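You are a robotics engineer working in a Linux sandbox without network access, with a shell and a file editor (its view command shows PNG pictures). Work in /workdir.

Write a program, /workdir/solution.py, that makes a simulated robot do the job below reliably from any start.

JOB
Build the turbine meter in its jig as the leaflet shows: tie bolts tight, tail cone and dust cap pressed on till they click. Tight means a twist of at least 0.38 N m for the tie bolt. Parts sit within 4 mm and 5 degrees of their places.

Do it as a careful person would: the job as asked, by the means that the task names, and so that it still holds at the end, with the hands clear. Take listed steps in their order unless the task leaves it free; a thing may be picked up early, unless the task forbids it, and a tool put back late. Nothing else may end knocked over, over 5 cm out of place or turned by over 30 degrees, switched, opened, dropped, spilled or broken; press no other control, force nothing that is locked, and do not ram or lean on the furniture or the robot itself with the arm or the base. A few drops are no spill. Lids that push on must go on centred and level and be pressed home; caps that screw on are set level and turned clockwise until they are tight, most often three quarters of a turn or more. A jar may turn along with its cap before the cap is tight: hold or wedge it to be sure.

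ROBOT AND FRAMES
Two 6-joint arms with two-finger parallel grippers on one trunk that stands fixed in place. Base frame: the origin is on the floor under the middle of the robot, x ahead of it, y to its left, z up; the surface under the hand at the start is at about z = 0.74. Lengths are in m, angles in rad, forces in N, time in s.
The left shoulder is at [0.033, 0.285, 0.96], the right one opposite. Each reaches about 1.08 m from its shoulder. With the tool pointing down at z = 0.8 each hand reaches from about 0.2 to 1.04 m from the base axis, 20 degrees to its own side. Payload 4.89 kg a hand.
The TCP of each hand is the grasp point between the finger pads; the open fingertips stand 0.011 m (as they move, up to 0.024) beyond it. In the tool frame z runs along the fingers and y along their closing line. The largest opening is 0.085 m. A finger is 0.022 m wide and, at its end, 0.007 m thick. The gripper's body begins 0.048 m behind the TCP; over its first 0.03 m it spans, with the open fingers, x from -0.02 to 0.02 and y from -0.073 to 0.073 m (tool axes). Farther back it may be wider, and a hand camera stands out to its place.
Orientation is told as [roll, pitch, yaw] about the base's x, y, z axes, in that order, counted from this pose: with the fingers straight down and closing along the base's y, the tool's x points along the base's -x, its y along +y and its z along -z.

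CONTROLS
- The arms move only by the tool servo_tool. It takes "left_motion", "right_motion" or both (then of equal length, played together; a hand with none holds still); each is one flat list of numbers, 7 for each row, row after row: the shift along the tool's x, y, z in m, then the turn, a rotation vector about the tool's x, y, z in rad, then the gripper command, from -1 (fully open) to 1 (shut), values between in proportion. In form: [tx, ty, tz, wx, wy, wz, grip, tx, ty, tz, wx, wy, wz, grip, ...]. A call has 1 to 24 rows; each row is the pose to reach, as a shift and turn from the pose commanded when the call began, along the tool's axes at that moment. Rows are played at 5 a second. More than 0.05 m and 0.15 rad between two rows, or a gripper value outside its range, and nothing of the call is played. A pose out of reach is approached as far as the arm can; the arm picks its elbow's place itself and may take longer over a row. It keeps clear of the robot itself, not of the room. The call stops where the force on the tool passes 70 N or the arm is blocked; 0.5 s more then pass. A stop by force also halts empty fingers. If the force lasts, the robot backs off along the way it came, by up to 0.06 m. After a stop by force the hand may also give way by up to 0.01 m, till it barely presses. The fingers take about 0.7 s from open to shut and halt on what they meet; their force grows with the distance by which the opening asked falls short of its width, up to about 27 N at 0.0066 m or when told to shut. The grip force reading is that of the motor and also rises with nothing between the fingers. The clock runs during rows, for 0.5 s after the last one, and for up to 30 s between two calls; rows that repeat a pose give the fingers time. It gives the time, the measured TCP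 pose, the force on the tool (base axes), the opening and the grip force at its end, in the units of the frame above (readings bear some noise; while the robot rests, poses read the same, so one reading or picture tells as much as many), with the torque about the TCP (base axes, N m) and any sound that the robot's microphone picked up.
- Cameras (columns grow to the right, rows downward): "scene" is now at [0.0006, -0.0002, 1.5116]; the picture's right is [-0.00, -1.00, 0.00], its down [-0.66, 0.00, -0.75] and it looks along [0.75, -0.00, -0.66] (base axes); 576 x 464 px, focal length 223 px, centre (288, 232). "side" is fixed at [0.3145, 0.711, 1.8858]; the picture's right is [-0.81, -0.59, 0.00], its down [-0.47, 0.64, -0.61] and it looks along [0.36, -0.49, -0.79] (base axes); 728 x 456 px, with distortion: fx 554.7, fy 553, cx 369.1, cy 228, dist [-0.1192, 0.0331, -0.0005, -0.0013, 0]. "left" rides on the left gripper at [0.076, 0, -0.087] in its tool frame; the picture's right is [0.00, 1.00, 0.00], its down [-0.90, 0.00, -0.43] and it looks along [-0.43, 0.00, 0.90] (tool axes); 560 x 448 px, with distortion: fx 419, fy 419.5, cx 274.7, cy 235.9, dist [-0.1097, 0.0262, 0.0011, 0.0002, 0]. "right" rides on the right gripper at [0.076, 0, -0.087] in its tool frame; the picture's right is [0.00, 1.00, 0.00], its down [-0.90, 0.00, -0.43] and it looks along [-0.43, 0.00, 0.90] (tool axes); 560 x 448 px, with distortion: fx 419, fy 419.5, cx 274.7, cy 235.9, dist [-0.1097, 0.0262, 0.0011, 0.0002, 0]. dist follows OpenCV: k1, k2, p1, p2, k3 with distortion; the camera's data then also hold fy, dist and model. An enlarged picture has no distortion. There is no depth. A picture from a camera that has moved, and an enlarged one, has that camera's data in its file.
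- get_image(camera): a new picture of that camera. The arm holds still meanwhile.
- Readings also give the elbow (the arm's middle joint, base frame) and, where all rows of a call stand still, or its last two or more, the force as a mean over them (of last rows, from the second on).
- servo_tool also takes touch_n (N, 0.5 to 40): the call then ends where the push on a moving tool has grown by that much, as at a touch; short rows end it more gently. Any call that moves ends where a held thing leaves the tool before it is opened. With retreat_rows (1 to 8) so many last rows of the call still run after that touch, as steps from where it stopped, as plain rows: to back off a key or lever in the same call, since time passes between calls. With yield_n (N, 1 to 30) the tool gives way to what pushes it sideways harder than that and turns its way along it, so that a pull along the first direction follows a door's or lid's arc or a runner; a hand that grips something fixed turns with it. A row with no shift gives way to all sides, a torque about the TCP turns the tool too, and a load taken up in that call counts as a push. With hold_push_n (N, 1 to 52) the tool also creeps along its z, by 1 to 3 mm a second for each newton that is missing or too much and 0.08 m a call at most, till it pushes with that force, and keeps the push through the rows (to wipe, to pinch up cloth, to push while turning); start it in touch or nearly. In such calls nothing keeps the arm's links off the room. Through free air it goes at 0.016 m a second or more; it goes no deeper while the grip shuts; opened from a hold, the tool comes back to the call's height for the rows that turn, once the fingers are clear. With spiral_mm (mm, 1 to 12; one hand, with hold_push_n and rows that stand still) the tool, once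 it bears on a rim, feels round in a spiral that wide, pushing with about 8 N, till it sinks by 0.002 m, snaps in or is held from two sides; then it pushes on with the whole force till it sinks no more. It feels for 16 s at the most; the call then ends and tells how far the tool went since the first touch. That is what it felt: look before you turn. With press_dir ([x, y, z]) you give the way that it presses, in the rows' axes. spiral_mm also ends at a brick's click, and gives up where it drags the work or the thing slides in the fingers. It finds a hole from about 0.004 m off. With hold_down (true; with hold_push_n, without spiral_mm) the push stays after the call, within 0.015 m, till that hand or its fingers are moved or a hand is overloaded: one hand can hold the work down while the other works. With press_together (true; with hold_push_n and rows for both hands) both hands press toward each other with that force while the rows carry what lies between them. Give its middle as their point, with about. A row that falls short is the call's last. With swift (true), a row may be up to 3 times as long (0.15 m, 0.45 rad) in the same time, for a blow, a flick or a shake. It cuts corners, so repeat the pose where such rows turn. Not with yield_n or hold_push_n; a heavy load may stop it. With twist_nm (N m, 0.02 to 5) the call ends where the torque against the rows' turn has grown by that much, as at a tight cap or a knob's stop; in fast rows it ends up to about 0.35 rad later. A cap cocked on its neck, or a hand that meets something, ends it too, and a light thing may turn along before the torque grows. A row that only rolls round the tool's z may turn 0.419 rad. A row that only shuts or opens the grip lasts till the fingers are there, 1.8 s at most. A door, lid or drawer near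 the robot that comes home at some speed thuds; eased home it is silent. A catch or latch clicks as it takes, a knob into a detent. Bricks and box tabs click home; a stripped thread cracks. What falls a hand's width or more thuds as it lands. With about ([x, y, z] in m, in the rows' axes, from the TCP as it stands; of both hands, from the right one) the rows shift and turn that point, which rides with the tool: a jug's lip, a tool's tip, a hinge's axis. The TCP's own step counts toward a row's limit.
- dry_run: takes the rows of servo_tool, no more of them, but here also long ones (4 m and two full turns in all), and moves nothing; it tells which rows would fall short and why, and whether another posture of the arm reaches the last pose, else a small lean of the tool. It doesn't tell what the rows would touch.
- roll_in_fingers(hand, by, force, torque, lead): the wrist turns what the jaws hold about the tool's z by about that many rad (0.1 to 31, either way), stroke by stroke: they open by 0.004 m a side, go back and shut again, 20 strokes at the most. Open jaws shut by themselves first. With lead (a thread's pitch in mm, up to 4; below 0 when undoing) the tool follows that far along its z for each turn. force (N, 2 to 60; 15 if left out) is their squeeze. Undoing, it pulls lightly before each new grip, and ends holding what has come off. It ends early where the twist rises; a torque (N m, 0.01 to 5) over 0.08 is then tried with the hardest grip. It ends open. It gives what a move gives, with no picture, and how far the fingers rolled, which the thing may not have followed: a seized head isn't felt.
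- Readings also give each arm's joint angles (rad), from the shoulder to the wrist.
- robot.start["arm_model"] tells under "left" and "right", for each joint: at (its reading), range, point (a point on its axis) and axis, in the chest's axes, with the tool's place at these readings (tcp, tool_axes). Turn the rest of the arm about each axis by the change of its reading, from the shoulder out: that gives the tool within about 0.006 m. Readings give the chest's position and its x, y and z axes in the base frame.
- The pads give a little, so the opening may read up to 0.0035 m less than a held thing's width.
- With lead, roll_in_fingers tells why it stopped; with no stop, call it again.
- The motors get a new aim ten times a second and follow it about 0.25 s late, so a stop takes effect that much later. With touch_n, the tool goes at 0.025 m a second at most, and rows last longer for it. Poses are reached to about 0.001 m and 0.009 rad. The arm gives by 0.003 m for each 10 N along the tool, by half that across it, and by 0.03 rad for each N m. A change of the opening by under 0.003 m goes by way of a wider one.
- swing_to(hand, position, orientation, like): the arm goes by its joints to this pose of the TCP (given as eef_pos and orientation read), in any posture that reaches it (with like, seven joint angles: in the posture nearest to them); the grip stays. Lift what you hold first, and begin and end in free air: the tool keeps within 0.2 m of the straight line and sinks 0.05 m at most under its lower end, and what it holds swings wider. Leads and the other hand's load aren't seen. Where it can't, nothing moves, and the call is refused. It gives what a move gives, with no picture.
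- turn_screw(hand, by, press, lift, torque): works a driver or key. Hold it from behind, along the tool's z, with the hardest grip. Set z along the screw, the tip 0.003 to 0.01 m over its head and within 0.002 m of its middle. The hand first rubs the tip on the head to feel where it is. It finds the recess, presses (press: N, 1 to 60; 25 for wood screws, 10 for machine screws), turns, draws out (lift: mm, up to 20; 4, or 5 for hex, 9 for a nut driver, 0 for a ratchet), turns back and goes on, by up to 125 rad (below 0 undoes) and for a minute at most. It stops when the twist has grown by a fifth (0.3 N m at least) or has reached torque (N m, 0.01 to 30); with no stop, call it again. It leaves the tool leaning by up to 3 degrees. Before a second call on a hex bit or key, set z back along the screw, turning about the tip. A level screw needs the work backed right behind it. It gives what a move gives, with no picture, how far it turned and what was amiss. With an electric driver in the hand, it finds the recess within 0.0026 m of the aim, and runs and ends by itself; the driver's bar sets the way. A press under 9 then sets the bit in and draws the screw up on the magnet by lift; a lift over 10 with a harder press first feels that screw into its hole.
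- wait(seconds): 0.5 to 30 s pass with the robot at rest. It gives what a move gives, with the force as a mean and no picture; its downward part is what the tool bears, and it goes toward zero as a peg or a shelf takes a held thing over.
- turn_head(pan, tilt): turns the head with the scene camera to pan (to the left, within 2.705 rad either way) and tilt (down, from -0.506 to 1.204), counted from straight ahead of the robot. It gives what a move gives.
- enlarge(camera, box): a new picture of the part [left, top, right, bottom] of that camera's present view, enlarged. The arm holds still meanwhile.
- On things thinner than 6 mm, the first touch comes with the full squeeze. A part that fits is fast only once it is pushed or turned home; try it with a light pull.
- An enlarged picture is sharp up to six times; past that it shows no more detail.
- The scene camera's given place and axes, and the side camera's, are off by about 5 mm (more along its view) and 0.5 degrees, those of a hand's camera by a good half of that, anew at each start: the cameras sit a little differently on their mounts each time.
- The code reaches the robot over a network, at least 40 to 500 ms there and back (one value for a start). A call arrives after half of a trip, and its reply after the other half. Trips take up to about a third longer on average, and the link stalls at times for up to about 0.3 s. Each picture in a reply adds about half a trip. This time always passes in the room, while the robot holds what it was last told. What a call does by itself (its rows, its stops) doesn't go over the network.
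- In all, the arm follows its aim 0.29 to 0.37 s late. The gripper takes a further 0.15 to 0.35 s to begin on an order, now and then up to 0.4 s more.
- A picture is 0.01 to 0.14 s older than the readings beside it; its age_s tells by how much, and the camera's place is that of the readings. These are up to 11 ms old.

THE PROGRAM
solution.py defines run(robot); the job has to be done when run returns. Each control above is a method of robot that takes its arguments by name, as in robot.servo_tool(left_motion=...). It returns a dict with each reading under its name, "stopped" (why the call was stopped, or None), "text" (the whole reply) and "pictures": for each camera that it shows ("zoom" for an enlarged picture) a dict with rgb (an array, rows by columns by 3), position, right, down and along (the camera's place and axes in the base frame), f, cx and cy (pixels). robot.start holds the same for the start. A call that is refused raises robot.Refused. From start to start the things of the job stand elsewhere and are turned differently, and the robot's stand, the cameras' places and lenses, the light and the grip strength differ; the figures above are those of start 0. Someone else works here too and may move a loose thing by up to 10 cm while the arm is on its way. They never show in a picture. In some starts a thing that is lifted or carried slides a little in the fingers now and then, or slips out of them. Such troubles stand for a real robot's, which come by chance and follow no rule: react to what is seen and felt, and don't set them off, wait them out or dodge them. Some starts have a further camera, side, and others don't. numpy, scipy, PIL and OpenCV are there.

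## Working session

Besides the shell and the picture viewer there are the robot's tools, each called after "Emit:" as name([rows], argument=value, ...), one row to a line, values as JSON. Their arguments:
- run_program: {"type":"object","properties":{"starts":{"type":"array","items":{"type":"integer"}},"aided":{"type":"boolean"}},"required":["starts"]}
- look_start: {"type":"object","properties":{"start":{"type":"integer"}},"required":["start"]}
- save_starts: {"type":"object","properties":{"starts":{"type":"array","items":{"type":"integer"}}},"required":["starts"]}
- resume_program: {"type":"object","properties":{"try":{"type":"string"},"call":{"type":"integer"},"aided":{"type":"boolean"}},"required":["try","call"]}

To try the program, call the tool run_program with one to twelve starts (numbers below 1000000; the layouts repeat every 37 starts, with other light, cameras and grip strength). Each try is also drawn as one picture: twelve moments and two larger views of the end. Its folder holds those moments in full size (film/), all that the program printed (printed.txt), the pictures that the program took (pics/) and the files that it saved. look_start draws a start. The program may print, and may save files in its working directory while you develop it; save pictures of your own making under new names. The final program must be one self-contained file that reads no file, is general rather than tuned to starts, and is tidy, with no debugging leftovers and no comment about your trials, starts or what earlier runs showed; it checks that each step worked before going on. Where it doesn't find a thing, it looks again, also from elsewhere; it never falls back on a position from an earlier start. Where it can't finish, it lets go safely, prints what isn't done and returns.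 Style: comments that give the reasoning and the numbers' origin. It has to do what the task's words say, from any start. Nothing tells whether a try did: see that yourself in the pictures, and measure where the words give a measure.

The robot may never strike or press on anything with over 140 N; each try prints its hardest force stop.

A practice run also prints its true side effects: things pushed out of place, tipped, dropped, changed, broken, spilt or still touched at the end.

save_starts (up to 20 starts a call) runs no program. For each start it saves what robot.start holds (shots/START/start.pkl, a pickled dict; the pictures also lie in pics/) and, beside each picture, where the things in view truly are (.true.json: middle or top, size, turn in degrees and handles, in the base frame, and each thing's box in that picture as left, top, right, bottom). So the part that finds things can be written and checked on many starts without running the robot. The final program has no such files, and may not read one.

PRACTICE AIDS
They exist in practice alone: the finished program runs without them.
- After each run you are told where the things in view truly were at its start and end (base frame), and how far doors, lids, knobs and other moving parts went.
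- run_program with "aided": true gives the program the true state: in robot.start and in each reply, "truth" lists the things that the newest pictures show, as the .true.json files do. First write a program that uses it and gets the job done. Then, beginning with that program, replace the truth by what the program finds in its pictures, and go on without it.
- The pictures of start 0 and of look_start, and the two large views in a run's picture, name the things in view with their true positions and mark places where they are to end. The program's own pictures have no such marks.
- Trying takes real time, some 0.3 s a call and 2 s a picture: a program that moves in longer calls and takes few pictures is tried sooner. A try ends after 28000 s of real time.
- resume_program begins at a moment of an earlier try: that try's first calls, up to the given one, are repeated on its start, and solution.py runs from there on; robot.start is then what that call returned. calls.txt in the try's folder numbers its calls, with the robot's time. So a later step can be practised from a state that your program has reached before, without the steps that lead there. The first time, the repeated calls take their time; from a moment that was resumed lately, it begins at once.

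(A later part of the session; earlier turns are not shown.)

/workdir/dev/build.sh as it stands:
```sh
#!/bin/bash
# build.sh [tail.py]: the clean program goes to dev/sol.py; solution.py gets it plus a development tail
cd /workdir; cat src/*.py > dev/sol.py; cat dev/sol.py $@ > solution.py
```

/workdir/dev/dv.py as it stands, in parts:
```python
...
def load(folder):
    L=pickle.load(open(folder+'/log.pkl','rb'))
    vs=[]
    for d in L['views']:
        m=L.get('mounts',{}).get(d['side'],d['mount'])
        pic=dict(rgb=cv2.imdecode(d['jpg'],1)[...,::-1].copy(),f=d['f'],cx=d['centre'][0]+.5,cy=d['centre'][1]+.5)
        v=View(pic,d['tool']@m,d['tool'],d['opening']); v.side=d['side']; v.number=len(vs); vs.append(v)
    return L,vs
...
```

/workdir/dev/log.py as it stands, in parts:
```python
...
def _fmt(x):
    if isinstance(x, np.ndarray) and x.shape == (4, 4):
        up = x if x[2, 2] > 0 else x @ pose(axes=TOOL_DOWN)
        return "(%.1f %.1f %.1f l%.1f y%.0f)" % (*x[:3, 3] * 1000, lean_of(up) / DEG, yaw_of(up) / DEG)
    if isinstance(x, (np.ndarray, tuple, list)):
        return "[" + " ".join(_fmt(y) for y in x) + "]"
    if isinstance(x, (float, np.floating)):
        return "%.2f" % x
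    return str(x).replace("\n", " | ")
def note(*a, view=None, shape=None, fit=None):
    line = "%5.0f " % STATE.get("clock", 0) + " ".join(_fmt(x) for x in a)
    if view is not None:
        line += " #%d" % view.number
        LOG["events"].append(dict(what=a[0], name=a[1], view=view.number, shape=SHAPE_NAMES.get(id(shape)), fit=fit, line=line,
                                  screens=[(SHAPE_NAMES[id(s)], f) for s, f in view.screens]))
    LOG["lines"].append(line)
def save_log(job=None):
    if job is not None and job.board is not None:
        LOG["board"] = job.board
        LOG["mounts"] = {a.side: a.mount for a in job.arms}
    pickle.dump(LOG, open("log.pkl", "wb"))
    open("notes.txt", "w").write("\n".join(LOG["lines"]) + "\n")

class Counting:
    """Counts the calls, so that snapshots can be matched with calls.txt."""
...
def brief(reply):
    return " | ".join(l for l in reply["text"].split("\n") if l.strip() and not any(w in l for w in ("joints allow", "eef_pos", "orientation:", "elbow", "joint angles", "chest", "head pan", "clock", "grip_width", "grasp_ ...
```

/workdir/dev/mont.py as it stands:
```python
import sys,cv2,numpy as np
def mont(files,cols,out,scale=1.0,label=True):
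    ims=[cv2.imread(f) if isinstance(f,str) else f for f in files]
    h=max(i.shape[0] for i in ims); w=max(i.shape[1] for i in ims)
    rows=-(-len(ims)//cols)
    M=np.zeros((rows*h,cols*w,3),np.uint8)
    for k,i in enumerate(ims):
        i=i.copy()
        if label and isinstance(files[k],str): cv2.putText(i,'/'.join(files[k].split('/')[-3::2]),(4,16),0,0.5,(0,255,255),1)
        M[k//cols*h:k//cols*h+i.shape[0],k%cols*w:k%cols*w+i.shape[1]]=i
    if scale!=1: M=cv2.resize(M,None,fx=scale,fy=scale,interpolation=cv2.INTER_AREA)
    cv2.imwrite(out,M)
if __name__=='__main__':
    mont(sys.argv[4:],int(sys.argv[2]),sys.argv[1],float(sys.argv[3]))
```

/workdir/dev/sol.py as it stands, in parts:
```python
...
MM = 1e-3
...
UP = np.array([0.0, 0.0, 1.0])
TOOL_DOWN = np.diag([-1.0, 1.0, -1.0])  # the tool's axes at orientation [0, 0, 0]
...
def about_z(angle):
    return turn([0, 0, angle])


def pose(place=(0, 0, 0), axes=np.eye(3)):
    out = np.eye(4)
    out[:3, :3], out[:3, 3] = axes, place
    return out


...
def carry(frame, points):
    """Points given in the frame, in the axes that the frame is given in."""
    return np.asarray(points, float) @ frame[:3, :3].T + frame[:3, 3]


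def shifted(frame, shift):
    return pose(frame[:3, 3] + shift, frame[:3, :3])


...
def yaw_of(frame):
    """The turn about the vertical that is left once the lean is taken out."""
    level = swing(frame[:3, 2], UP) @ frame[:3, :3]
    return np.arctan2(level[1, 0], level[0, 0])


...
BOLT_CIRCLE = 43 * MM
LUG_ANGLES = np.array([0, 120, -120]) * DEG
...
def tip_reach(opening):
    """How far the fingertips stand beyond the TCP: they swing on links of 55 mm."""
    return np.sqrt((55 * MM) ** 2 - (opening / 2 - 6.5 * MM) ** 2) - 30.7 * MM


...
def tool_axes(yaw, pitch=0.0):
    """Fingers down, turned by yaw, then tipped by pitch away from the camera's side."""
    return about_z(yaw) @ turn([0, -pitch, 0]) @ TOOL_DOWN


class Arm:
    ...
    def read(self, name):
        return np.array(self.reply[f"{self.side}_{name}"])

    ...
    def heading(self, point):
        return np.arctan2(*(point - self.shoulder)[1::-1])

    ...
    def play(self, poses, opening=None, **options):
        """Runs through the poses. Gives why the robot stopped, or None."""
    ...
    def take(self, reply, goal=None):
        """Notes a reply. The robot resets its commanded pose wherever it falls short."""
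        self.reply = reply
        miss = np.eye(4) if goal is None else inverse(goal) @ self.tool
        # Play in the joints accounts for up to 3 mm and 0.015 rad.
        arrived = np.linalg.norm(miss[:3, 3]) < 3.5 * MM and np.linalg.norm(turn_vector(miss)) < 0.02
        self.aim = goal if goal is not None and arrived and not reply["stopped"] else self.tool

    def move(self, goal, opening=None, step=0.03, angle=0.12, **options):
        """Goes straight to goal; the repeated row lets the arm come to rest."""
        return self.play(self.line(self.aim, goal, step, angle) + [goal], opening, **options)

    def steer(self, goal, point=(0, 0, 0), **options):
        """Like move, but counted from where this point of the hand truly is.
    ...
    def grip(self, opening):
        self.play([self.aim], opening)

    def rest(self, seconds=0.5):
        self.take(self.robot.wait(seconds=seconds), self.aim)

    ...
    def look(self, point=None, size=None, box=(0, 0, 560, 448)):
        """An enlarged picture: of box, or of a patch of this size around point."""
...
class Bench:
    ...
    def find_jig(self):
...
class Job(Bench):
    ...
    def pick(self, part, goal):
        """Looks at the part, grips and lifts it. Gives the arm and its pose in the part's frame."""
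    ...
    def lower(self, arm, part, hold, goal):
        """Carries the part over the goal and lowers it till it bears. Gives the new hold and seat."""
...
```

Emit:
run_program(starts=[0,3,10])

```text
start 0: the program ran to its end; ended at 200 s after 78 calls; force stops 0; side effects: tm bolt0 is still touched; picture: runs/011_start0/film.png
truly, at the start (base frame, m): green gasket middle [0.705, 0.155, 0.759], turned -90.0 degrees; green gasket middle [0.705, 0.073, 0.759], turned -90.0 degrees; green gasket middle [0.787, 0.155, 0.759], turned -90.0 degrees; green gasket middle [0.787, 0.073, 0.759], turned -90.0 degrees; inlet spool middle [0.7, 0.297, 0.768], turned 18.0 degrees; flow straightener middle [0.909, 0.137, 0.763], turned 146.0 degrees; shaft carrier middle [0.743, 0.388, 0.772], turned -89.0 degrees; ball bearing middle [0.649, 0.23, 0.748], turned -86.0 degrees; ball bearing middle [0.798, -0.136, 0.752], turned 86.0 degrees; rotor middle [0.946, -0.182, 0.755], turned -176.0 degrees; clear housing middle [0.725, -0.229, 0.778], turned -117.0 degrees; pick-up collar middle [0.687, -0.4, 0.755], turned -162.0 degrees; outlet flange middle [0.947, 0.293, 0.766], turned 29.0 degrees; tail cone middle [0.753, -0.45, 0.749], turned -80.0 degrees; tie bolt middle [0.835, -0.28, 0.817], turned -90.0 degrees; tie bolt middle [0.835, -0.325, 0.817], turned -90.0 degrees
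truly, at the end (base frame, m): green gasket middle [0.705, 0.155, 0.759], turned -90.0 degrees; green gasket middle [0.705, 0.073, 0.759], turned -90.0 degrees; green gasket middle [0.787, 0.155, 0.759], turned -90.0 degrees; green gasket middle [0.787, 0.073, 0.759], turned -90.0 degrees; inlet spool middle [0.7, 0.297, 0.768], turned 18.0 degrees; flow straightener middle [0.909, 0.137, 0.763], turned 146.0 degrees; shaft carrier middle [0.743, 0.388, 0.772], turned -89.0 degrees; ball bearing middle [0.648, 0.23, 0.748], turned -86.0 degrees; ball bearing middle [0.798, -0.136, 0.752], turned 86.0 degrees; rotor middle [0.946, -0.182, 0.755], turned -176.0 degrees; clear housing middle [0.725, -0.229, 0.778], turned -117.0 degrees; pick-up collar middle [0.687, -0.4, 0.755], turned -162.0 degrees; outlet flange middle [0.947, 0.293, 0.766], turned 29.0 degrees; tail cone middle [0.753, -0.45, 0.749], turned -80.0 degrees; tie bolt middle [0.763, -0.082, 0.823], turned -54.0 degrees; tie bolt middle [0.835, -0.325, 0.817], turned -90.0 degrees
m.tool, brief(arm.reply))
    ~~~~^^^^^^^^^^^^^^^^^^^^^^^^^^^^^^^^^^^^^^^^^^^^^^^^^^^^^^^^^^^^^^^^^^^^^^^^^^^^^^^^^^^^^^^^^^^^^^^^^^^^^^^^^^^^^^^^^^
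  File "solution.py", line 1281, in note
    line = "%5.0f " % STATE.get("clock", 0) + " ".join(_fmt(x) for x in a)
                                              ~~~~~~~~^^^^^^^^^^^^^^^^^^^^
  File "solution.py", line 1281, in <genexpr>
    line = "%5.0f " % STATE.get("clock", 0) + " ".join(_fmt(x) for x in a)
                                                       ~~~~^^^
  File "solution.py", line 1276, in _fmt
    return "[" + " ".join(_fmt(y) for y in x) + "]"
                                           ^
TypeError: iteration over a 0-d array

start 3: the program ran to its end; ended at 202 s after 69 calls; force stops 0; side effects: tm bolt0 is still touched; picture: runs/011_start3/film.png
truly, at the start (base frame, m): green gasket middle [0.679, -0.318, 0.759], turned -135.0 degrees; green gasket middle [0.621, -0.376, 0.759], turned -135.0 degrees; green gasket middle [0.737, -0.376, 0.759], turned -135.0 degrees; green gasket middle [0.679, -0.434, 0.759], turned -135.0 degrees; inlet spool middle [0.726, -0.221, 0.768], turned 46.0 degrees; flow straightener middle [0.782, -0.479, 0.763], turned 136.0 degrees; shaft carrier middle [0.818, -0.275, 0.78], turned -19.0 degrees; ball bearing middle [0.424, -0.511, 0.752], turned 68.0 degrees; ball bearing middle [0.362, -0.545, 0.744], turned -64.0 degrees; rotor middle [0.548, -0.457, 0.755], turned 81.0 degrees; clear housing middle [0.285, -0.83, 0.77], turned 70.0 degrees; pick-up collar middle [0.274, -0.667, 0.755], turned 118.0 degrees; outlet flange middle [0.881, -0.353, 0.766], turned 130.0 degrees; tail cone middle [0.578, -0.693, 0.757], turned 1.0 degrees; tie bolt middle [0.463, -0.718, 0.817], turned -135.0 degrees; tie bolt middle [0.432, -0.749, 0.817], turned -135.0 degrees
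truly, at the end (base frame, m): green gasket middle [0.679, -0.318, 0.759], turned -135.0 degrees; green gasket middle [0.621, -0.376, 0.759], turned -135.0 degrees; green gasket middle [0.737, -0.376, 0.759], turned -135.0 degrees; green gasket middle [0.679, -0.434, 0.759], turned -135.0 degrees; inlet spool middle [0.726, -0.221, 0.768], turned 46.0 degrees; flow straightener middle [0.782, -0.479, 0.763], turned 136.0 degrees; shaft carrier middle [0.818, -0.275, 0.78], turned -19.0 degrees; ball bearing middle [0.424, -0.511, 0.752], turned 68.0 degrees; ball bearing middle [0.362, -0.545, 0.744], turned -64.0 degrees; rotor middle [0.548, -0.457, 0.755], turned 81.0 degrees; clear housing middle [0.285, -0.83, 0.77], turned 70.0 degrees; pick-up collar middle [0.274, -0.667, 0.755], turned 119.0 degrees; outlet flange middle [0.882, -0.353, 0.766], turned 130.0 degrees; tail cone middle [0.578, -0.693, 0.757], turned 1.0 degrees; tie bolt middle [0.552, -0.527, 0.823], turned -100.0 degrees; tie bolt middle [0.432, -0.749, 0.817], turned -135.0 degrees
m.tool, brief(arm.reply))
    ~~~~^^^^^^^^^^^^^^^^^^^^^^^^^^^^^^^^^^^^^^^^^^^^^^^^^^^^^^^^^^^^^^^^^^^^^^^^^^^^^^^^^^^^^^^^^^^^^^^^^^^^^^^^^^^^^^^^^^
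  File "solution.py", line 1281, in note
    line = "%5.0f " % STATE.get("clock", 0) + " ".join(_fmt(x) for x in a)
                                              ~~~~~~~~^^^^^^^^^^^^^^^^^^^^
  File "solution.py", line 1281, in <genexpr>
    line = "%5.0f " % STATE.get("clock", 0) + " ".join(_fmt(x) for x in a)
                                                       ~~~~^^^
  File "solution.py", line 1276, in _fmt
    return "[" + " ".join(_fmt(y) for y in x) + "]"
                                           ^
TypeError: iteration over a 0-d array

start 10: the program ran to its end; ended at 96 s after 38 calls; force stops 0; side effects: tm bolt0 is still touched; picture: runs/011_start10/film.png
truly, at the start (base frame, m): green gasket middle [0.705, 0.105, 0.759], turned -90.0 degrees; green gasket middle [0.705, 0.023, 0.759], turned -90.0 degrees; green gasket middle [0.787, 0.105, 0.759], turned -90.0 degrees; green gasket middle [0.787, 0.023, 0.759], turned -90.0 degrees; inlet spool middle [0.786, 0.249, 0.768], turned 111.0 degrees; flow straightener middle [0.69, 0.219, 0.763], turned 88.0 degrees; shaft carrier middle [0.901, -0.047, 0.78], turned 42.0 degrees; ball bearing middle [0.625, -0.164, 0.744], turned -160.0 degrees; ball bearing middle [0.799, -0.274, 0.752], turned -75.0 degrees; rotor middle [0.723, -0.265, 0.755], turned -101.0 degrees; clear housing middle [0.806, -0.479, 0.774], turned 2.0 degrees; pick-up collar middle [0.711, -0.43, 0.755], turned -54.0 degrees; outlet flange middle [0.963, 0.223, 0.765], turned -168.0 degrees; tail cone middle [0.841, -0.182, 0.757], turned -36.0 degrees; tie bolt middle [0.835, -0.33, 0.817], turned -90.0 degrees; tie bolt middle [0.835, -0.375, 0.817], turned -90.0 degrees
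truly, at the end (base frame, m): green gasket middle [0.705, 0.105, 0.759], turned -90.0 degrees; green gasket middle [0.705, 0.023, 0.759], turned -90.0 degrees; green gasket middle [0.787, 0.105, 0.759], turned -90.0 degrees; green gasket middle [0.787, 0.023, 0.759], turned -90.0 degrees; inlet spool middle [0.786, 0.249, 0.768], turned 111.0 degrees; flow straightener middle [0.69, 0.219, 0.763], turned 88.0 degrees; shaft carrier middle [0.901, -0.047, 0.78], turned 42.0 degrees; ball bearing middle [0.625, -0.164, 0.744], turned -160.0 degrees; ball bearing middle [0.799, -0.274, 0.752], turned -75.0 degrees; rotor middle [0.723, -0.265, 0.755], turned -101.0 degrees; clear housing middle [0.806, -0.479, 0.774], turned 2.0 degrees; pick-up collar middle [0.711, -0.43, 0.755], turned -54.0 degrees; outlet flange middle [0.963, 0.224, 0.765], turned -168.0 degrees; tail cone middle [0.841, -0.182, 0.757], turned -36.0 degrees; tie bolt middle [0.762, -0.133, 0.831], turned -75.0 degrees; tie bolt middle [0.835, -0.375, 0.817], turned -90.0 degrees
* MM) for a in np.linspace(0, span, 32)[1:]], twist_nm=0.15)
  File "solution.py", line 617, in play
    self.take(self.robot.servo_tool(**{self.side + "_motion": [float(x) for x in rows]},
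              ~~~~~~~~~~~~~~~~~~~~~^^^^^^^^^^^^^^^^^^^^^^^^^^^^^^^^^^^^^^^^^^^^^^^^^^^^^
                                    **options), chunk[-1])
                                    ^^^^^^^^^^
  File "solution.py", line 1302, in call
    return thing(**k)
           ~~~~~~~~~~~~^^
Refused: row 1 steps farther than a row can; nothing moved
```

```bash
cd /workdir; for s in 0 3 10; do echo == $s; cut -c1-330 runs/011_start$s/notes.txt; done
```

```text
== 0
   47 plan tie bolt right 27.00 [0.11 -0.01] (834.4 -280.1 903.2 l0.0 y-0)
   53 locate tie bolt 0.81 (835.2 -280.0 747.9 l0.0 y-0) 0.00 0.00 #9
   57 down [-0.47 0.15 -0.17] None
   59 grip 11.20 [-0.10 0.20 1.20]
   65 hold tie bolt 0.91 [-1.17 0.21 0.93] [-0.01 -0.12 -0.00] #10
   68 aim [-0.13 -0.65 4.27]
   70 aim [0.27 0.15 3.37]
   72 lowered [0.57 0.43 -0.23] [0.10 0.30 0.60] stopped in row 6 (right hand): the force on the tool changed by as much as was asked; the commanded pose now lies on the row's line, as far along as the tool got None
   72 tool (762.2 -82.7 917.0 l0.3 y15) [0.27 0.75 0.00 1.11 1.86 1.57 0.02]
   87 stroke 0 12.40 [0.03 0.02 0.00] [0.00 -0.02 0.03] [1.50 -1.10 0.20] (763.4 -82.2 908.3 l0.2 y-100) 12.70 
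  102 stroke 1 12.80 [0.01 0.02 0.00] [0.00 -0.05 0.02] [0.40 0.10 -0.50] (763.3 -82.9 908.5 l0.2 y-100) 12.70 
  116 stroke 2 12.90 [-0.03 0.02 -0.01] [-0.02 -0.04 0.03] [-0.90 0.50 -0.40] (763.7 -82.6 908.2 l0.1 y-100) 12.80 
  130 stroke 3 12.90 [-0.02 0.02 -0.05] [0.01 -0.02 -0.01] [-0.30 0.20 -1.70] (763.5 -82.7 908.4 l0.3 y-100) 12.80 
  145 stroke 4 12.70 [-0.05 0.01 -0.01] [0.03 -0.02 0.00] [-0.90 -0.90 0.00] (763.5 -82.7 908.6 l0.1 y-100) 12.80 
  159 stroke 5 12.80 [-0.01 0.02 0.01] [-0.04 0.04 0.00] [-2.50 -1.00 3.00] (763.6 -82.3 908.9 l0.2 y-101) 12.70 
  173 stroke 6 13.20 [0.04 -0.06 0.02] [-0.02 0.03 0.03] [0.00 -1.00 0.30] (763.4 -82.7 908.6 l0.1 y-100) 12.70 
  187 stroke 7 12.50 [-0.06 0.04 0.07] [0.03 -0.01 -0.02] [-0.50 0.10 0.50] (763.3 -82.7 908.7 l0.1 y-101) 12.80 
  198 stroke 8 12.70 [-0.06 0.04 -0.04] [0.02 0.02 -0.01] [-0.80 1.60 -0.10] (762.9 -82.1 909.5 l0.0 y25) 9.10 stopped in row 18 (right hand): the torque grew by the amount asked; the commanded pose is now the measured one
== 3
   30 plan tie bolt right 27.00 [0.39 0.12] (463.4 -717.4 903.7 l0.0 y-45)
   35 locate tie bolt 0.84 (463.7 -717.4 748.4 l0.0 y-45) 0.00 0.00 #5
   40 down [1.08 -1.45 -0.39] None
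   42 grip 11.00 [0.80 0.50 2.70]
   48 hold tie bolt 0.84 [-1.32 0.12 0.28] [-0.05 0.09 0.00] #6
   53 aim [-0.25 0.69 4.12]
   54 aim [0.35 0.09 3.02]
   56 lowered [0.25 -0.71 0.42] [0.50 -0.80 0.50] stopped in row 6 (right hand): the force on the tool changed by as much as was asked; the commanded pose now lies on the row's line, as far along as the tool got None
   56 tool (552.7 -527.4 917.9 l0.2 y-30) [-0.48 0.14 0.00 2.02 2.17 1.57 0.04]
   74 stroke 0 12.80 [-0.05 0.01 -0.01] [-0.01 0.13 -0.01] [-2.20 -0.60 1.80] (553.1 -526.8 909.7 l0.0 y-138) 13.90 
   89 stroke 1 12.40 [-0.04 0.00 -0.01] [-0.05 -0.02 0.06] [-0.20 0.40 -0.10] (552.7 -526.9 909.8 l0.0 y-138) 14.10 
  105 stroke 2 12.70 [0.00 0.03 0.00] [0.03 0.04 -0.01] [-2.00 0.60 0.70] (552.6 -527.2 909.4 l0.2 y-138) 13.90 
  120 stroke 3 13.10 [-0.02 0.03 -0.01] [0.01 -0.06 0.01] [-0.10 0.90 -0.50] (552.5 -527.0 909.1 l0.1 y-138) 13.90 
  136 stroke 4 13.00 [0.00 0.02 0.00] [-0.03 -0.01 0.02] [-0.50 0.10 0.00] (552.4 -527.2 908.7 l0.1 y-138) 13.80 
  152 stroke 5 13.20 [0.01 -0.01 -0.01] [0.01 -0.05 0.03] [-1.90 0.90 2.60] (552.1 -527.3 909.4 l0.1 y-138) 14.00 
  169 stroke 6 13.10 [-0.01 0.02 0.00] [0.01 -0.01 -0.02] [0.60 -0.50 0.70] (552.9 -527.3 909.7 l0.2 y-138) 14.90 
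  186 stroke 7 13.00 [-0.02 0.10 -0.01] [-0.01 0.03 0.00] [-0.20 0.80 0.30] (552.8 -527.0 909.5 l0.3 y-138) 14.90 
  199 stroke 8 11.20 [-0.02 0.08 0.00] [-0.04 -0.02 -0.07] [0.30 0.00 0.50] (552.5 -526.5 911.1 l0.2 y-11) 9.90 stopped in row 18 (right hand): the torque grew by the amount asked; the commanded pose is now the measured one
== 10
   47 plan tie bolt right 27.00 [0.12 0.06] (835.0 -330.1 903.5 l0.0 y0)
   53 locate tie bolt 0.90 (835.2 -330.4 748.2 l0.0 y0) 0.00 0.00 #9
   57 down [1.09 0.65 0.10] None
   59 grip 10.90 [0.50 0.10 2.90]
   65 hold tie bolt 0.86 [-1.70 -0.00 0.35] [-0.07 -0.25 0.00] #10
   68 aim [-1.04 0.51 4.56]
   70 aim [0.01 -0.13 3.36]
   71 lowered [1.25 -0.61 3.06] [1.20 -0.30 0.20] stopped in row 4 (right hand): the force on the tool changed by as much as was asked; the commanded pose now lies on the row's line, as far along as the tool got None
   88 spiral [-0.26 0.74 1.56] [1.40 0.00 6.90] , 0.9194] | right_orientation: [0.0, -0.012, 0.248] | right_wrist_force: [1.4, 0.0, 6.9] | right_mean force: [0.38, -2.51, 7.45] | right_moment: [-0.01, -0.03, -0.01] | right_grip_width: 0.0109 | right_grasp_force: 26.0 | right_joint angles: [0.211, 0.696, 0.0, 1.201, 1.909, 1.571,
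   88 tool (761.7 -132.0 919.4 l0.7 y14) [0.21 0.70 0.00 1.20 1.91 1.57 -0.04]
```

```bash
cd /workdir; sed -i 's/    if isinstance(x, (np.ndarray, tuple, list)):/    if isinstance(x, np.ndarray) and x.ndim == 0:\n        x = float(x)\n    if isinstance(x, (np.ndarray, tuple, list)):/' dev/log.py
cat > dev/t3.py <<'EOF'

def run(robot):
    job = Job(Counting(robot))
    try:
        job.find_jig()
        job.axis = job.board[:2, 3]
        angle = LUG_ANGLES[2]
        part = [p for p in job.loose if p.name == "tie bolt"][0]
        goal = job.goal(part, job.board @ pose(about_z(angle) @ [BOLT_CIRCLE, 0, 0.014]))
        arm, hold = job.pick(part, goal)
        hold, seat = job.lower(arm, part, hold, goal)
        note("tool", arm.tool, arm.read("joint angles"))
        def roll(by, **k):
            n = int(np.ceil(abs(by) / 0.41))
            poses = [arm.aim @ pose(axes=about_z(by * (i + 1) / n)) for i in range(n)]
            return arm.play(poses + poses[-1:] * 2, **k)
        middle = arm.heading(seat[:3, 3])
        work = lambda yaw: pose(seat[:3, 3] + UP * (0.1235 + tip_reach(0.012)), tool_axes(yaw))
        here = lambda: work(yaw_of(arm.aim @ pose(axes=TOOL_DOWN)))
        arm.move(shifted(arm.tool, UP * 0.5 * MM))
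        arm.grip(0.019)
        arm.steer(work(middle), step=0.003)
        span = 4.8
        roll(-span / 2)
        tight = False
        for n in range(12):
            t0 = arm.reply["clock"]
            arm.steer(here())
            arm.grip(0)
            w, m0, a0 = arm.opening, arm.read("moment"), arm.read("joint angles")[-1]
            stopped = roll(span, twist_nm=0.15)
            note("stroke", n, w / MM, m0, arm.read("moment"), arm.force, arm.tool, arm.read("joint angles")[-1] - a0, arm.reply["clock"] - t0, brief(arm.reply))
            if stopped:
                tight = True
                break
            arm.grip(0.019)
            roll(-span)
        if tight:
            for n in range(10):
                arm.play([arm.aim @ pose(axes=about_z(a)) for a in (0.025, 0.05, 0.05, 0.05)])
                note("twist", n, arm.read("moment"), arm.force, arm.read("grasp_force"), arm.opening / MM, arm.read("joint angles")[-1], brief(arm.reply))
            for n in range(3):
                arm.rest(); note("rest", arm.read("moment"), brief(arm.reply))
            for tw in (0.3, 0.4, 0.5):
                arm.grip(0.019); arm.steer(work(middle)); arm.grip(0)
                a0 = arm.read("joint angles")[-1]
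                arm.play([arm.aim @ pose(axes=about_z(a)) for a in np.arange(1, 16) * 0.03], twist_nm=tw)
                note("limit", tw, arm.read("moment"), arm.read("joint angles")[-1] - a0, brief(arm.reply))
        arm.grip(0.019)
        if tight:
            arm.move(work(middle))
            r = job.robot.roll_in_fingers(hand=arm.side, by=1.5, force=60, torque=0.42, lead=1.25)
            arm.take(r); arm.asked = arm.opening
            note("roll", arm.tool, arm.opening / MM, brief(r))
        arm.move(shifted(arm.aim, UP * 0.05))
        arm.look(carry(seat, [0, 0, 0.13]), 0.05)
    except Exception:
        import traceback; print(traceback.format_exc()[-300:])
    finally:
        save_log(job)
EOF
dev/build.sh dev/log.py dev/t3.py
```

```text
(no output)
```

Emit:
run_program(starts=[3,10])

```text
start 3: the program ran to its end; ended at 249 s after 96 calls; force stops 0; side effects: none; picture: runs/012_start3/film.png
truly, at the start (base frame, m): green gasket middle [0.679, -0.318, 0.759], turned -135.0 degrees; green gasket middle [0.621, -0.376, 0.759], turned -135.0 degrees; green gasket middle [0.737, -0.376, 0.759], turned -135.0 degrees; green gasket middle [0.679, -0.434, 0.759], turned -135.0 degrees; inlet spool middle [0.726, -0.221, 0.768], turned 46.0 degrees; flow straightener middle [0.782, -0.479, 0.763], turned 136.0 degrees; shaft carrier middle [0.818, -0.275, 0.78], turned -19.0 degrees; ball bearing middle [0.424, -0.511, 0.752], turned 68.0 degrees; ball bearing middle [0.362, -0.545, 0.744], turned -64.0 degrees; rotor middle [0.548, -0.457, 0.755], turned 81.0 degrees; clear housing middle [0.285, -0.83, 0.77], turned 70.0 degrees; pick-up collar middle [0.274, -0.667, 0.755], turned 118.0 degrees; outlet flange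 middle [0.881, -0.353, 0.766], turned 130.0 degrees; tail cone middle [0.578, -0.693, 0.757], turned 1.0 degrees; tie bolt middle [0.463, -0.718, 0.817], turned -135.0 degrees; tie bolt middle [0.432, -0.749, 0.817], turned -135.0 degrees
truly, at the end (base frame, m): green gasket middle [0.679, -0.318, 0.759], turned -135.0 degrees; green gasket middle [0.621, -0.376, 0.759], turned -135.0 degrees; green gasket middle [0.737, -0.376, 0.759], turned -135.0 degrees; green gasket middle [0.679, -0.434, 0.759], turned -135.0 degrees; inlet spool middle [0.726, -0.221, 0.768], turned 46.0 degrees; flow straightener middle [0.782, -0.479, 0.763], turned 136.0 degrees; shaft carrier middle [0.818, -0.275, 0.78], turned -19.0 degrees; ball bearing middle [0.424, -0.511, 0.752], turned 68.0 degrees; ball bearing middle [0.362, -0.545, 0.744], turned -64.0 degrees; rotor middle [0.548, -0.457, 0.755], turned 81.0 degrees; clear housing middle [0.285, -0.83, 0.77], turned 70.0 degrees; pick-up collar middle [0.273, -0.667, 0.755], turned 119.0 degrees; outlet flange middle [0.881, -0.353, 0.766], turned 130.0 degrees; tail cone middle [0.578, -0.693, 0.757], turned 1.0 degrees; tie bolt middle [0.552, -0.527, 0.823], turned -100.0 degrees; tie bolt middle [0.432, -0.749, 0.817], turned -135.0 degrees

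start 10: the program ran to its end; ended at 230 s after 104 calls; force stops 0; side effects: none; picture: runs/012_start10/film.png
truly, at the start (base frame, m): green gasket middle [0.705, 0.105, 0.759], turned -90.0 degrees; green gasket middle [0.705, 0.023, 0.759], turned -90.0 degrees; green gasket middle [0.787, 0.105, 0.759], turned -90.0 degrees; green gasket middle [0.787, 0.023, 0.759], turned -90.0 degrees; inlet spool middle [0.786, 0.249, 0.768], turned 111.0 degrees; flow straightener middle [0.69, 0.219, 0.763], turned 88.0 degrees; shaft carrier middle [0.901, -0.047, 0.78], turned 42.0 degrees; ball bearing middle [0.625, -0.164, 0.744], turned -160.0 degrees; ball bearing middle [0.799, -0.274, 0.752], turned -75.0 degrees; rotor middle [0.723, -0.265, 0.755], turned -101.0 degrees; clear housing middle [0.806, -0.479, 0.774], turned 2.0 degrees; pick-up collar middle [0.711, -0.43, 0.755], turned -54.0 degrees; outlet flange middle [0.963, 0.223, 0.765], turned -168.0 degrees; tail cone middle [0.841, -0.182, 0.757], turned -36.0 degrees; tie bolt middle [0.835, -0.33, 0.817], turned -90.0 degrees; tie bolt middle [0.835, -0.375, 0.817], turned -90.0 degrees
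truly, at the end (base frame, m): green gasket middle [0.705, 0.105, 0.759], turned -90.0 degrees; green gasket middle [0.705, 0.023, 0.759], turned -90.0 degrees; green gasket middle [0.787, 0.105, 0.759], turned -90.0 degrees; green gasket middle [0.787, 0.023, 0.759], turned -90.0 degrees; inlet spool middle [0.786, 0.249, 0.768], turned 111.0 degrees; flow straightener middle [0.69, 0.219, 0.763], turned 88.0 degrees; shaft carrier middle [0.901, -0.047, 0.78], turned 42.0 degrees; ball bearing middle [0.625, -0.164, 0.744], turned -160.0 degrees; ball bearing middle [0.799, -0.274, 0.752], turned -75.0 degrees; rotor middle [0.723, -0.265, 0.755], turned -101.0 degrees; clear housing middle [0.806, -0.479, 0.774], turned 2.0 degrees; pick-up collar middle [0.711, -0.43, 0.755], turned -54.0 degrees; outlet flange middle [0.964, 0.223, 0.765], turned -168.0 degrees; tail cone middle [0.841, -0.182, 0.757], turned -36.0 degrees; tie bolt middle [0.763, -0.132, 0.823], turned -56.0 degrees; tie bolt middle [0.835, -0.375, 0.817], turned -90.0 degrees
```

```bash
cd /workdir; for s in 3 10; do echo == $s; tail -n +5 runs/012_start$s/notes.txt | sed 's/left_mean force: [^|]*| //; s/the commanded pose.*//' | cut -c1-230; done
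```

```text
== 3
   50 hold tie bolt 0.91 [-1.56 -0.01 0.89] [0.05 -0.37 0.01] #6
   54 aim [0.40 0.44 2.40]
   56 aim [-0.30 -0.26 3.20]
   58 lowered [-0.40 -0.26 -1.00] [0.90 -0.30 0.20] stopped in row 5 (right hand): the force on the tool changed by as much as was asked; 
   58 tool (552.2 -526.8 917.0 l0.4 y-30) [-0.48 0.15 0.00 2.02 2.16 1.57 0.04]
   73 stroke 0 12.90 [-0.02 0.02 -0.02] [0.05 0.07 -0.02] [-2.30 2.30 1.10] (552.4 -527.3 909.8 l0.1 y-150) 4.80 7.20 right_mean force: [-1.73, 1.05, 0.51]
   86 stroke 1 13.10 [0.02 0.01 -0.02] [0.01 0.03 -0.01] [0.60 0.40 -1.60] (552.7 -526.7 908.8 l0.3 y-149) 4.79 8.00 right_mean force: [0.48, 0.0, -0.3]
  101 stroke 2 12.50 [-0.02 -0.01 0.02] [0.01 0.02 -0.01] [-0.90 0.80 -0.60] (553.2 -527.2 909.5 l0.2 y-150) 4.80 7.90 right_mean force: [-0.53, 1.02, -0.36]
  115 stroke 3 12.80 [0.00 0.01 0.00] [-0.01 0.02 0.00] [2.30 1.30 -1.00] (552.0 -527.1 908.9 l0.2 y-150) 4.80 7.90 right_mean force: [0.64, -0.03, 0.05]
  130 stroke 4 12.90 [0.01 -0.02 0.00] [-0.01 -0.02 -0.02] [1.80 0.40 -2.50] (553.4 -526.5 909.0 l0.0 y-150) 4.80 8.00 right_mean force: [0.7, -0.18, -0.68]
  145 stroke 5 13.20 [-0.04 0.03 0.00] [-0.01 0.00 0.02] [1.60 1.50 0.50] (553.2 -527.7 909.1 l0.2 y-150) 4.79 8.00 right_mean force: [0.57, 0.45, -0.16]
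  159 stroke 6 13.10 [-0.02 0.04 -0.02] [-0.02 -0.02 0.00] [1.70 0.60 -2.00] (552.8 -527.1 909.1 l0.1 y-150) 4.80 7.90 right_mean force: [0.74, 0.14, -0.52]
  173 stroke 7 12.80 [-0.05 0.01 -0.03] [-0.01 -0.03 -0.08] [0.80 0.00 -0.10] (552.4 -526.9 909.1 l0.3 y-145) 4.71 6.90 stopped in row 13 (right hand): the torque grew by the amount asked; 
  175 twist 0 [0.02 0.03 0.13] [0.40 1.10 -0.40] 24.00 12.80 2.07 right_mean force: [-0.43, 0.49, -0.05]
  177 twist 1 [0.01 0.00 0.10] [0.30 0.00 -0.30] 23.80 12.80 2.13 right_mean force: [-0.41, -0.01, 0.16]
  179 twist 2 [-0.10 0.06 0.11] [-0.60 -2.20 -0.20] 23.60 13.30 2.18 right_mean force: [-0.83, -2.09, -0.28]
  180 twist 3 [-0.02 0.01 0.10] [0.50 -0.90 0.60] 23.20 13.30 2.23 right_mean force: [-0.04, -0.46, 0.0]
  183 twist 4 [0.06 0.02 0.09] [1.60 1.20 -0.50] 23.50 13.30 2.28 right_mean force: [0.39, -0.09, -0.07]
  186 twist 5 [-0.04 0.00 0.05] [2.10 0.00 0.20] 23.70 13.30 2.33 right_mean force: [1.29, 0.41, -0.22]
  188 twist 6 [0.06 -0.04 0.11] [1.70 -0.20 -0.40] 24.00 13.30 2.37 right_mean force: [1.58, 0.1, -0.06]
  190 twist 7 [-0.01 0.00 0.07] [1.40 0.00 0.40] 23.60 13.00 2.42 right_mean force: [1.37, 0.11, -0.05]
  192 twist 8 [0.05 0.01 0.06] [1.10 -0.10 -0.90] 23.90 13.00 2.47 right_mean force: [1.03, 0.87, 0.23]
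  194 twist 9 [0.00 0.00 0.05] [1.00 1.50 0.20] 23.80 13.00 2.52 right_mean force: [1.19, 0.33, -0.01]
  195 rest [0.00 -0.03 0.05] right_mean force: [1.32, 0.39, 0.05]
  196 rest [-0.01 -0.02 -0.05] right_mean force: [1.28, 0.38, 0.11]
  198 rest [-0.02 -0.02 -0.04] right_mean force: [1.42, 0.45, -0.07]
  214 limit 0.30 [-0.04 0.04 0.11] 0.45 
  224 limit 0.40 [-0.10 0.06 0.11] 0.45 
  234 limit 0.50 [-0.08 0.03 0.08] 0.45 
  247 roll (551.5 -527.4 911.0 l0.3 y-98) 19.20 right_mean force: [-0.14, -0.06, 0.09] | fingers rolled: 1.501 | strokes: 2
== 10
   68 hold tie bolt 0.86 [-0.78 0.02 0.55] [-0.26 -0.34 -0.03] #10
   71 aim [-1.18 0.41 3.15]
   72 aim [0.12 0.31 3.15]
   74 lowered [0.10 -0.19 -0.85] [-1.40 -1.00 4.60] None None
   74 tool (763.7 -132.1 918.1 l0.3 y15) [0.21 0.71 0.00 1.18 1.88 1.57 -0.05]
   88 stroke 0 12.80 [-0.02 0.00 0.02] [-0.03 0.02 -0.02] [0.30 0.10 -1.70] (763.6 -132.3 909.8 l0.1 y-115) 4.79 7.00 right_mean force: [0.16, 0.44, -0.37]
   99 stroke 1 12.80 [-0.03 0.03 0.04] [0.00 -0.01 0.00] [0.30 -0.20 -0.40] (763.2 -132.3 908.8 l0.1 y-115) 4.80 6.10 right_mean force: [0.62, -0.21, -0.32]
  112 stroke 2 12.90 [-0.04 0.01 -0.02] [-0.02 -0.03 -0.02] [-0.60 0.80 -1.00] (763.7 -131.9 909.7 l0.2 y-115) 4.80 7.00 right_mean force: [0.53, 0.57, -0.48]
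  124 stroke 3 12.70 [-0.06 0.02 -0.02] [-0.05 -0.02 -0.02] [-0.20 -0.50 0.40] (763.3 -131.5 909.2 l0.4 y-115) 4.80 6.00 right_mean force: [-0.26, -0.93, 0.44]
  135 stroke 4 12.70 [0.02 0.01 -0.02] [0.02 0.05 -0.02] [-1.60 -0.50 0.10] (763.5 -131.7 909.0 l0.2 y-115) 4.80 6.10 right_mean force: [-1.48, -0.49, 0.04]
  146 stroke 5 12.60 [-0.01 0.00 0.00] [-0.03 0.01 0.03] [-0.60 -0.40 0.30] (764.1 -132.5 909.2 l0.2 y-115) 4.80 6.00 right_mean force: [-0.7, -0.15, 0.05]
  158 stroke 6 12.50 [-0.03 0.04 -0.01] [-0.03 -0.03 0.01] [0.70 0.30 -2.50] (763.6 -132.7 909.5 l0.2 y-115) 4.80 7.00 right_mean force: [-0.01, 0.47, -0.46]
  169 stroke 7 13.20 [-0.04 0.04 0.01] [0.00 0.01 0.09] [-2.40 0.40 0.50] (763.6 -132.0 910.6 l0.3 y-93) 4.41 5.70 stopped in row 13 (right hand): the torque grew by the amount asked; 
  170 twist 0 [-0.01 0.01 0.19] [-0.20 1.40 0.90] 26.30 12.60 1.87 right_mean force: [-0.48, 0.56, 0.01]
  172 twist 1 [0.00 -0.04 0.12] [-0.10 1.50 0.20] 26.10 12.60 1.92 right_mean force: [0.31, 1.39, 0.13]
  174 twist 2 [0.03 0.06 0.15] [0.60 1.30 -0.60] 26.70 12.80 1.97 right_mean force: [0.1, 1.08, 0.16]
  175 twist 3 [-0.02 -0.02 0.14] [-0.60 0.00 2.20] 25.70 12.80 2.02 right_mean force: [-0.36, 0.19, 2.53]
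  177 twist 4 [-0.01 -0.04 0.10] [-0.70 -0.30 -0.10] 25.50 12.80 2.06 right_mean force: [-0.66, 0.26, 0.25]
  178 twist 5 [-0.02 -0.02 0.08] [-1.30 -1.00 -0.80] 25.60 13.20 2.12 right_mean force: [-0.62, -0.04, -0.18]
  180 twist 6 [-0.02 -0.05 0.07] [-1.70 0.10 -0.20] 25.80 13.20 2.17 right_mean force: [-1.59, -0.18, 0.34]
  181 twist 7 [0.00 0.02 0.08] [-3.20 1.10 1.80] 25.40 13.20 2.22 right_mean force: [-3.03, -0.17, 2.62]
  183 twist 8 [-0.05 -0.02 0.06] [-2.40 -1.30 2.10] 25.80 13.20 2.27 right_mean force: [-2.51, -0.1, 1.39]
  184 twist 9 [0.01 0.01 0.01] [-2.80 -0.70 1.30] 26.10 13.20 2.32 right_mean force: [-2.17, -0.3, 2.09]
  186 rest [0.01 0.02 0.05] right_mean force: [-2.32, 0.19, 1.95]
  187 rest [0.03 0.04 0.00] right_mean force: [-2.27, -0.09, 1.98]
  188 rest [-0.01 0.04 0.07] right_mean force: [-2.4, 0.18, 1.89]
  200 limit 0.30 [0.02 0.02 0.05] 0.45 
  208 limit 0.40 [0.03 0.02 0.07] 0.45 
  217 limit 0.50 [0.01 0.02 0.03] 0.45 
  228 roll (763.9 -132.0 908.6 l0.2 y-64) 20.00 right_mean force: [-0.19, -0.44, 0.02] | fingers rolled: 1.501 | strokes: 2
```

```bash
cd /workdir; python3 - <<'EOF'
import json,glob
seen=set()
for f in glob.glob('shots/*/pics/*.true.json'):
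    for t in json.load(open(f))['things']:
        if t['name'] not in seen:
            seen.add(t['name'])
            if 'key' in t['name'] or 'bolt' in t['name'] or 'cap' in t['name']: print(f,t)
print(seen)
EOF
cat dev/geo3.py | head -40; ls runs/006_start0/pics | grep png | tr '\n' ' '; cat runs/006_start0/solution.py | tail -30
```

```text
shots/3/pics/000_side.true.json {'name': 'tie bolt', 'centre': [0.463, -0.718, 0.817], 'size': [0.013, 0.013, 0.138], 'yaw': -135.0, 'tilt': 0, 'foot_top_z': [0.748, 0.886], 'box': [319, 156, 325, 185]}
{'rotor', 'inlet spool', 'tie bolt', 'green gasket', 'clear housing', 'tail cone', 'outlet flange', 'ball bearing', 'shaft carrier', 'pick-up collar', 'flow straightener'}
from dv import *
import geo
def views(tag):
    return [View(v.pic,pose(v.p,v.A)) for v in geo.views(tag)]
T0={'jig':(BASE,(0.785,-0.045,0.748),0),'spool':(SPOOL,(0.7,0.297,0.748),0),'carrier':(CARRIER,(0.743,0.388,0.74),0),'straightener':(STRAIGHTENER,(0.909,0.137,0.748),0),
'flange':(FLANGE,(0.947,0.283,0.748),-1),'gasket':(GASKET,(0.705,0.155,0.757),0),'housing':(HOUSING,(0.725,-0.229,0.748),0),'cone':(CONE,(0.753,-0.45,0.74),0),'bearing':(BEARING,(0.798,-0.136,0.748),0),
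'rotor':(ROTOR,(0.946,-0.182,0.748),0),'cap':(CAP,(0.938,-0.077,0.748),0),'collar':(COLLAR,(0.687,-0.4,0.748),108),'bolts':(BOLT,(0.835,-0.325,0.748),0)}
if __name__=='__main__':
    ims=[]
    for n,(sh,p,yaw) in T0.items():
        if len(sys.argv)>1 and n not in sys.argv: continue
        V=views(n); T=pose(p,about_z(yaw*DEG)); t=time.time()
        m,T=V[0].slide(sh,T,0.012); t1=time.time(); s,T=refine(V,sh,T)
        print(n,'%.2f %.2f'%(m,s),show(T),'%.2f %.2f'%(t1-t,time.time()-t1))
        # per-ring offsets
        for pc in sh.core+sh.extras[:1]:
            for r,z in sorted(set(map(tuple,pc.rings[:,1:3]))|set(map(tuple,pc.folds[:,1:3]))):
                A=[];b=[];tot=0
                for v in V:
                    P,uv,nn=v.outline(sh,T); L=carry(inverse(T@pc.frame),P); k=(abs(np.hypot(L[:,0],L[:,1])-r)<1e-6)&(abs(L[:,2]-z)<1e-6)
                    if not k.any(): continue
                    P,uv,nn,L=P[k],uv[k],nn[k],L[k]; d,ok=v.nearest_edges(uv,nn,0.6e-3*v.scale(P[0])); tot+=len(d)
                    Rr=(T@pc.frame)[:3,:3]; er=unit(L*[1,1,0])@Rr.T; ez=Rr[:,2]
                    A.append(np.c_[((v.project(P+er*1e-4)-uv)*nn).sum(1),((v.project(P+ez*1e-4)-uv)*nn).sum(1)][ok]*10); b.append(d[ok])
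                if not A: continue
                A=np.vstack(A);b=np.concatenate(b);w=np.ones(len(b))
                for it in range(8): x=np.linalg.lstsq(A*w[:,None],b*w,rcond=None)[0]; w=1/np.sqrt(1+((A@x-b)/0.5)**2)
                print('    ring %.1f %.1f -> %.2f %.2f  found %.2f inl %.2f'%(r*1000,z*1000,r*1000+x[0],z*1000+x[1],len(b)/tot,(abs(A@x-b)<1).sum()/tot))
        ims+=[overlay(v,[(sh,T)])[:,40:520] for v in V[1:2]]
    mont(ims,4,'/tmp/m.png')
000_left.png 000_right.png 000_scene.png 000_side.png 003_zoom.png 007_zoom.png 010_zoom.png 014_zoom.png 018_zoom.png 022_zoom.png 026_zoom.png 030_zoom.png 034_zoom.png 037_zoom.png 041_zoom.png 045_zoom.png 048_zoom.png 052_zoom.png 056_zoom.png 059_zoom.png 063_zoom.png 067_zoom.png 070_zoom.png 074_zoom.png 078_zoom.png 081_zoom.png 085_zoom.png 088_zoom.png 092_zoom.png 095_zoom.png 100_zoom.png 104_zoom.png 107_zoom.png 111_zoom.png 115_zoom.png 118_zoom.png 122_zoom.png 125_zoom.png 129_zoom.png 132_zoom.png 137_zoom.png 140_zoom.png 143_zoom.png 148_zoom.png 151_zoom.png 155_zoom.png 159_zoom.png 162_zoom.png 166_zoom.png 170_zoom.png 174_zoom.png 177_zoom.png 181_zoom.png 185_zoom.png 188_zoom.png 192_zoom.png 196_zoom.png 199_zoom.png 203_zoom.png 207_zoom.png 210_zoom.png 213_zoom.png def aim(P,R,dist):
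    return np.array(P)-R@(CAMP+CAMD*dist)
import pickle,time
def run(robot):
    a=Arm(robot,'right'); b=Arm(robot,'left'); log=[]
    def shot(arm,P,size,ori,dist,tag):
        R=ori2R(ori); r=arm.move(aim(P,R,dist),R)
        r=robot.wait(seconds=0.5)
        p=np.array(r[arm.side+'_eef_pos']); Rm=ori2R(r[arm.side+'_orientation'])
        c=dict(position=p+Rm@CAMP,right=Rm@[0,1,0],down=Rm@[-0.903,0,-0.43],along=Rm@CAMD,f=419.,cx=274.7,cy=235.9,dist=[-0.1097, 0.0262, 0.0011, 0.0002, 0])
        z=zoom(robot,arm.side,c,P,size)['pictures']['zoom']
        print(tag,arm.side,np.round(p-arm.p,4),np.round(Rot.from_matrix(Rm@arm.R.T).as_rotvec(),4),r['stopped'])
        log.append(dict(tag=tag,side=arm.side,pic=z,p=p,R=Rm,cmd=(arm.p,arm.R),q=r[arm.side+'_joint angles']))
    G=(0.746,0.114,0.76); J=(0.80,-0.025,0.765)
    for arm in (b,a):
        for ori,d in [((0,0,0),0.3),((0,0.35,0),0.28),((0,-0.4,0),0.3),((0,0,1.2),0.28),((0,0,-1.2),0.28),((0,0.2,0.6),0.24),((0,-0.2,-0.6),0.24),((0,0.2,2.2 if arm is b else -2.2),0.26)]:
            if arm is a and abs(ori[2])>2: continue
            shot(arm,G,0.16,ori,d,'gaskets')
        for ori,d in [((0,0,0),0.24),((0,0.3,0.8),0.24),((0,-0.4,-0.5),0.28)]:
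            shot(arm,J,0.11,ori,d,'jig')
        if arm is b:
            for n,P,s in [('spool',(0.7,0.297,0.768),0.08),('carrier',(0.743,0.388,0.772),0.09),('straightener',(0.909,0.137,0.763),0.06),('flange',(0.947,0.293,0.766),0.11),('gasket',(0.705,0.155,0.759),0.07)]:
                for ori,d in [((0,0.25,0),0.24),((0,-0.3,0.5),0.25),((0,-0.6,-0.3),0.3)]: shot(arm,P,s,ori,d,n)
            b.move([0.5,0.35,1.05],ori2R([0,0,0]))
    for n,P,s in [('housing',(0.725,-0.229,0.778),0.1),('collar',(0.687,-0.4,0.755),0.1),('cone',(0.753,-0.45,0.749),0.04),('bearing',(0.798,-0.136,0.752),0.03),('rotor',(0.946,-0.182,0.755),0.05),('cap',(0.935,-0.085,0.755),0.08)]:
        a.move(a.p*[1,1,0]+[0,0,1.0])
        for ori,d in [((0,0.2,0),0.27),((0,-0.3,0.5),0.28),((0,-0.55,-0.1),0.33)]: shot(a,P,s,ori,d,n)
    a.move(a.p*[1,1,0]+[0,0,1.0])
    for ori,d in [((0,0.2,0),0.33),((0,-0.3,0.5),0.35),((0,-0.55,-0.3),0.38),((0,0.1,1.5),0.33)]: shot(a,(0.86,-0.325,0.81),0.19,ori,d,'bolts')
    pickle.dump(log,open('calib0.pkl','wb'))
```

```bash
cd /workdir; python3 dev/mont.py pics/m.png 2 1.4 runs/006_start0/pics/2{03,07,10,13}_zoom.png; python3 dev/mont.py pics/m2.png 3 1.0 $(ls runs/012_start3/pics/*zoom.png | tail -3) $(ls runs/012_start10/pics/*zoom.png | tail -3)
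```

```text
(no output)
```

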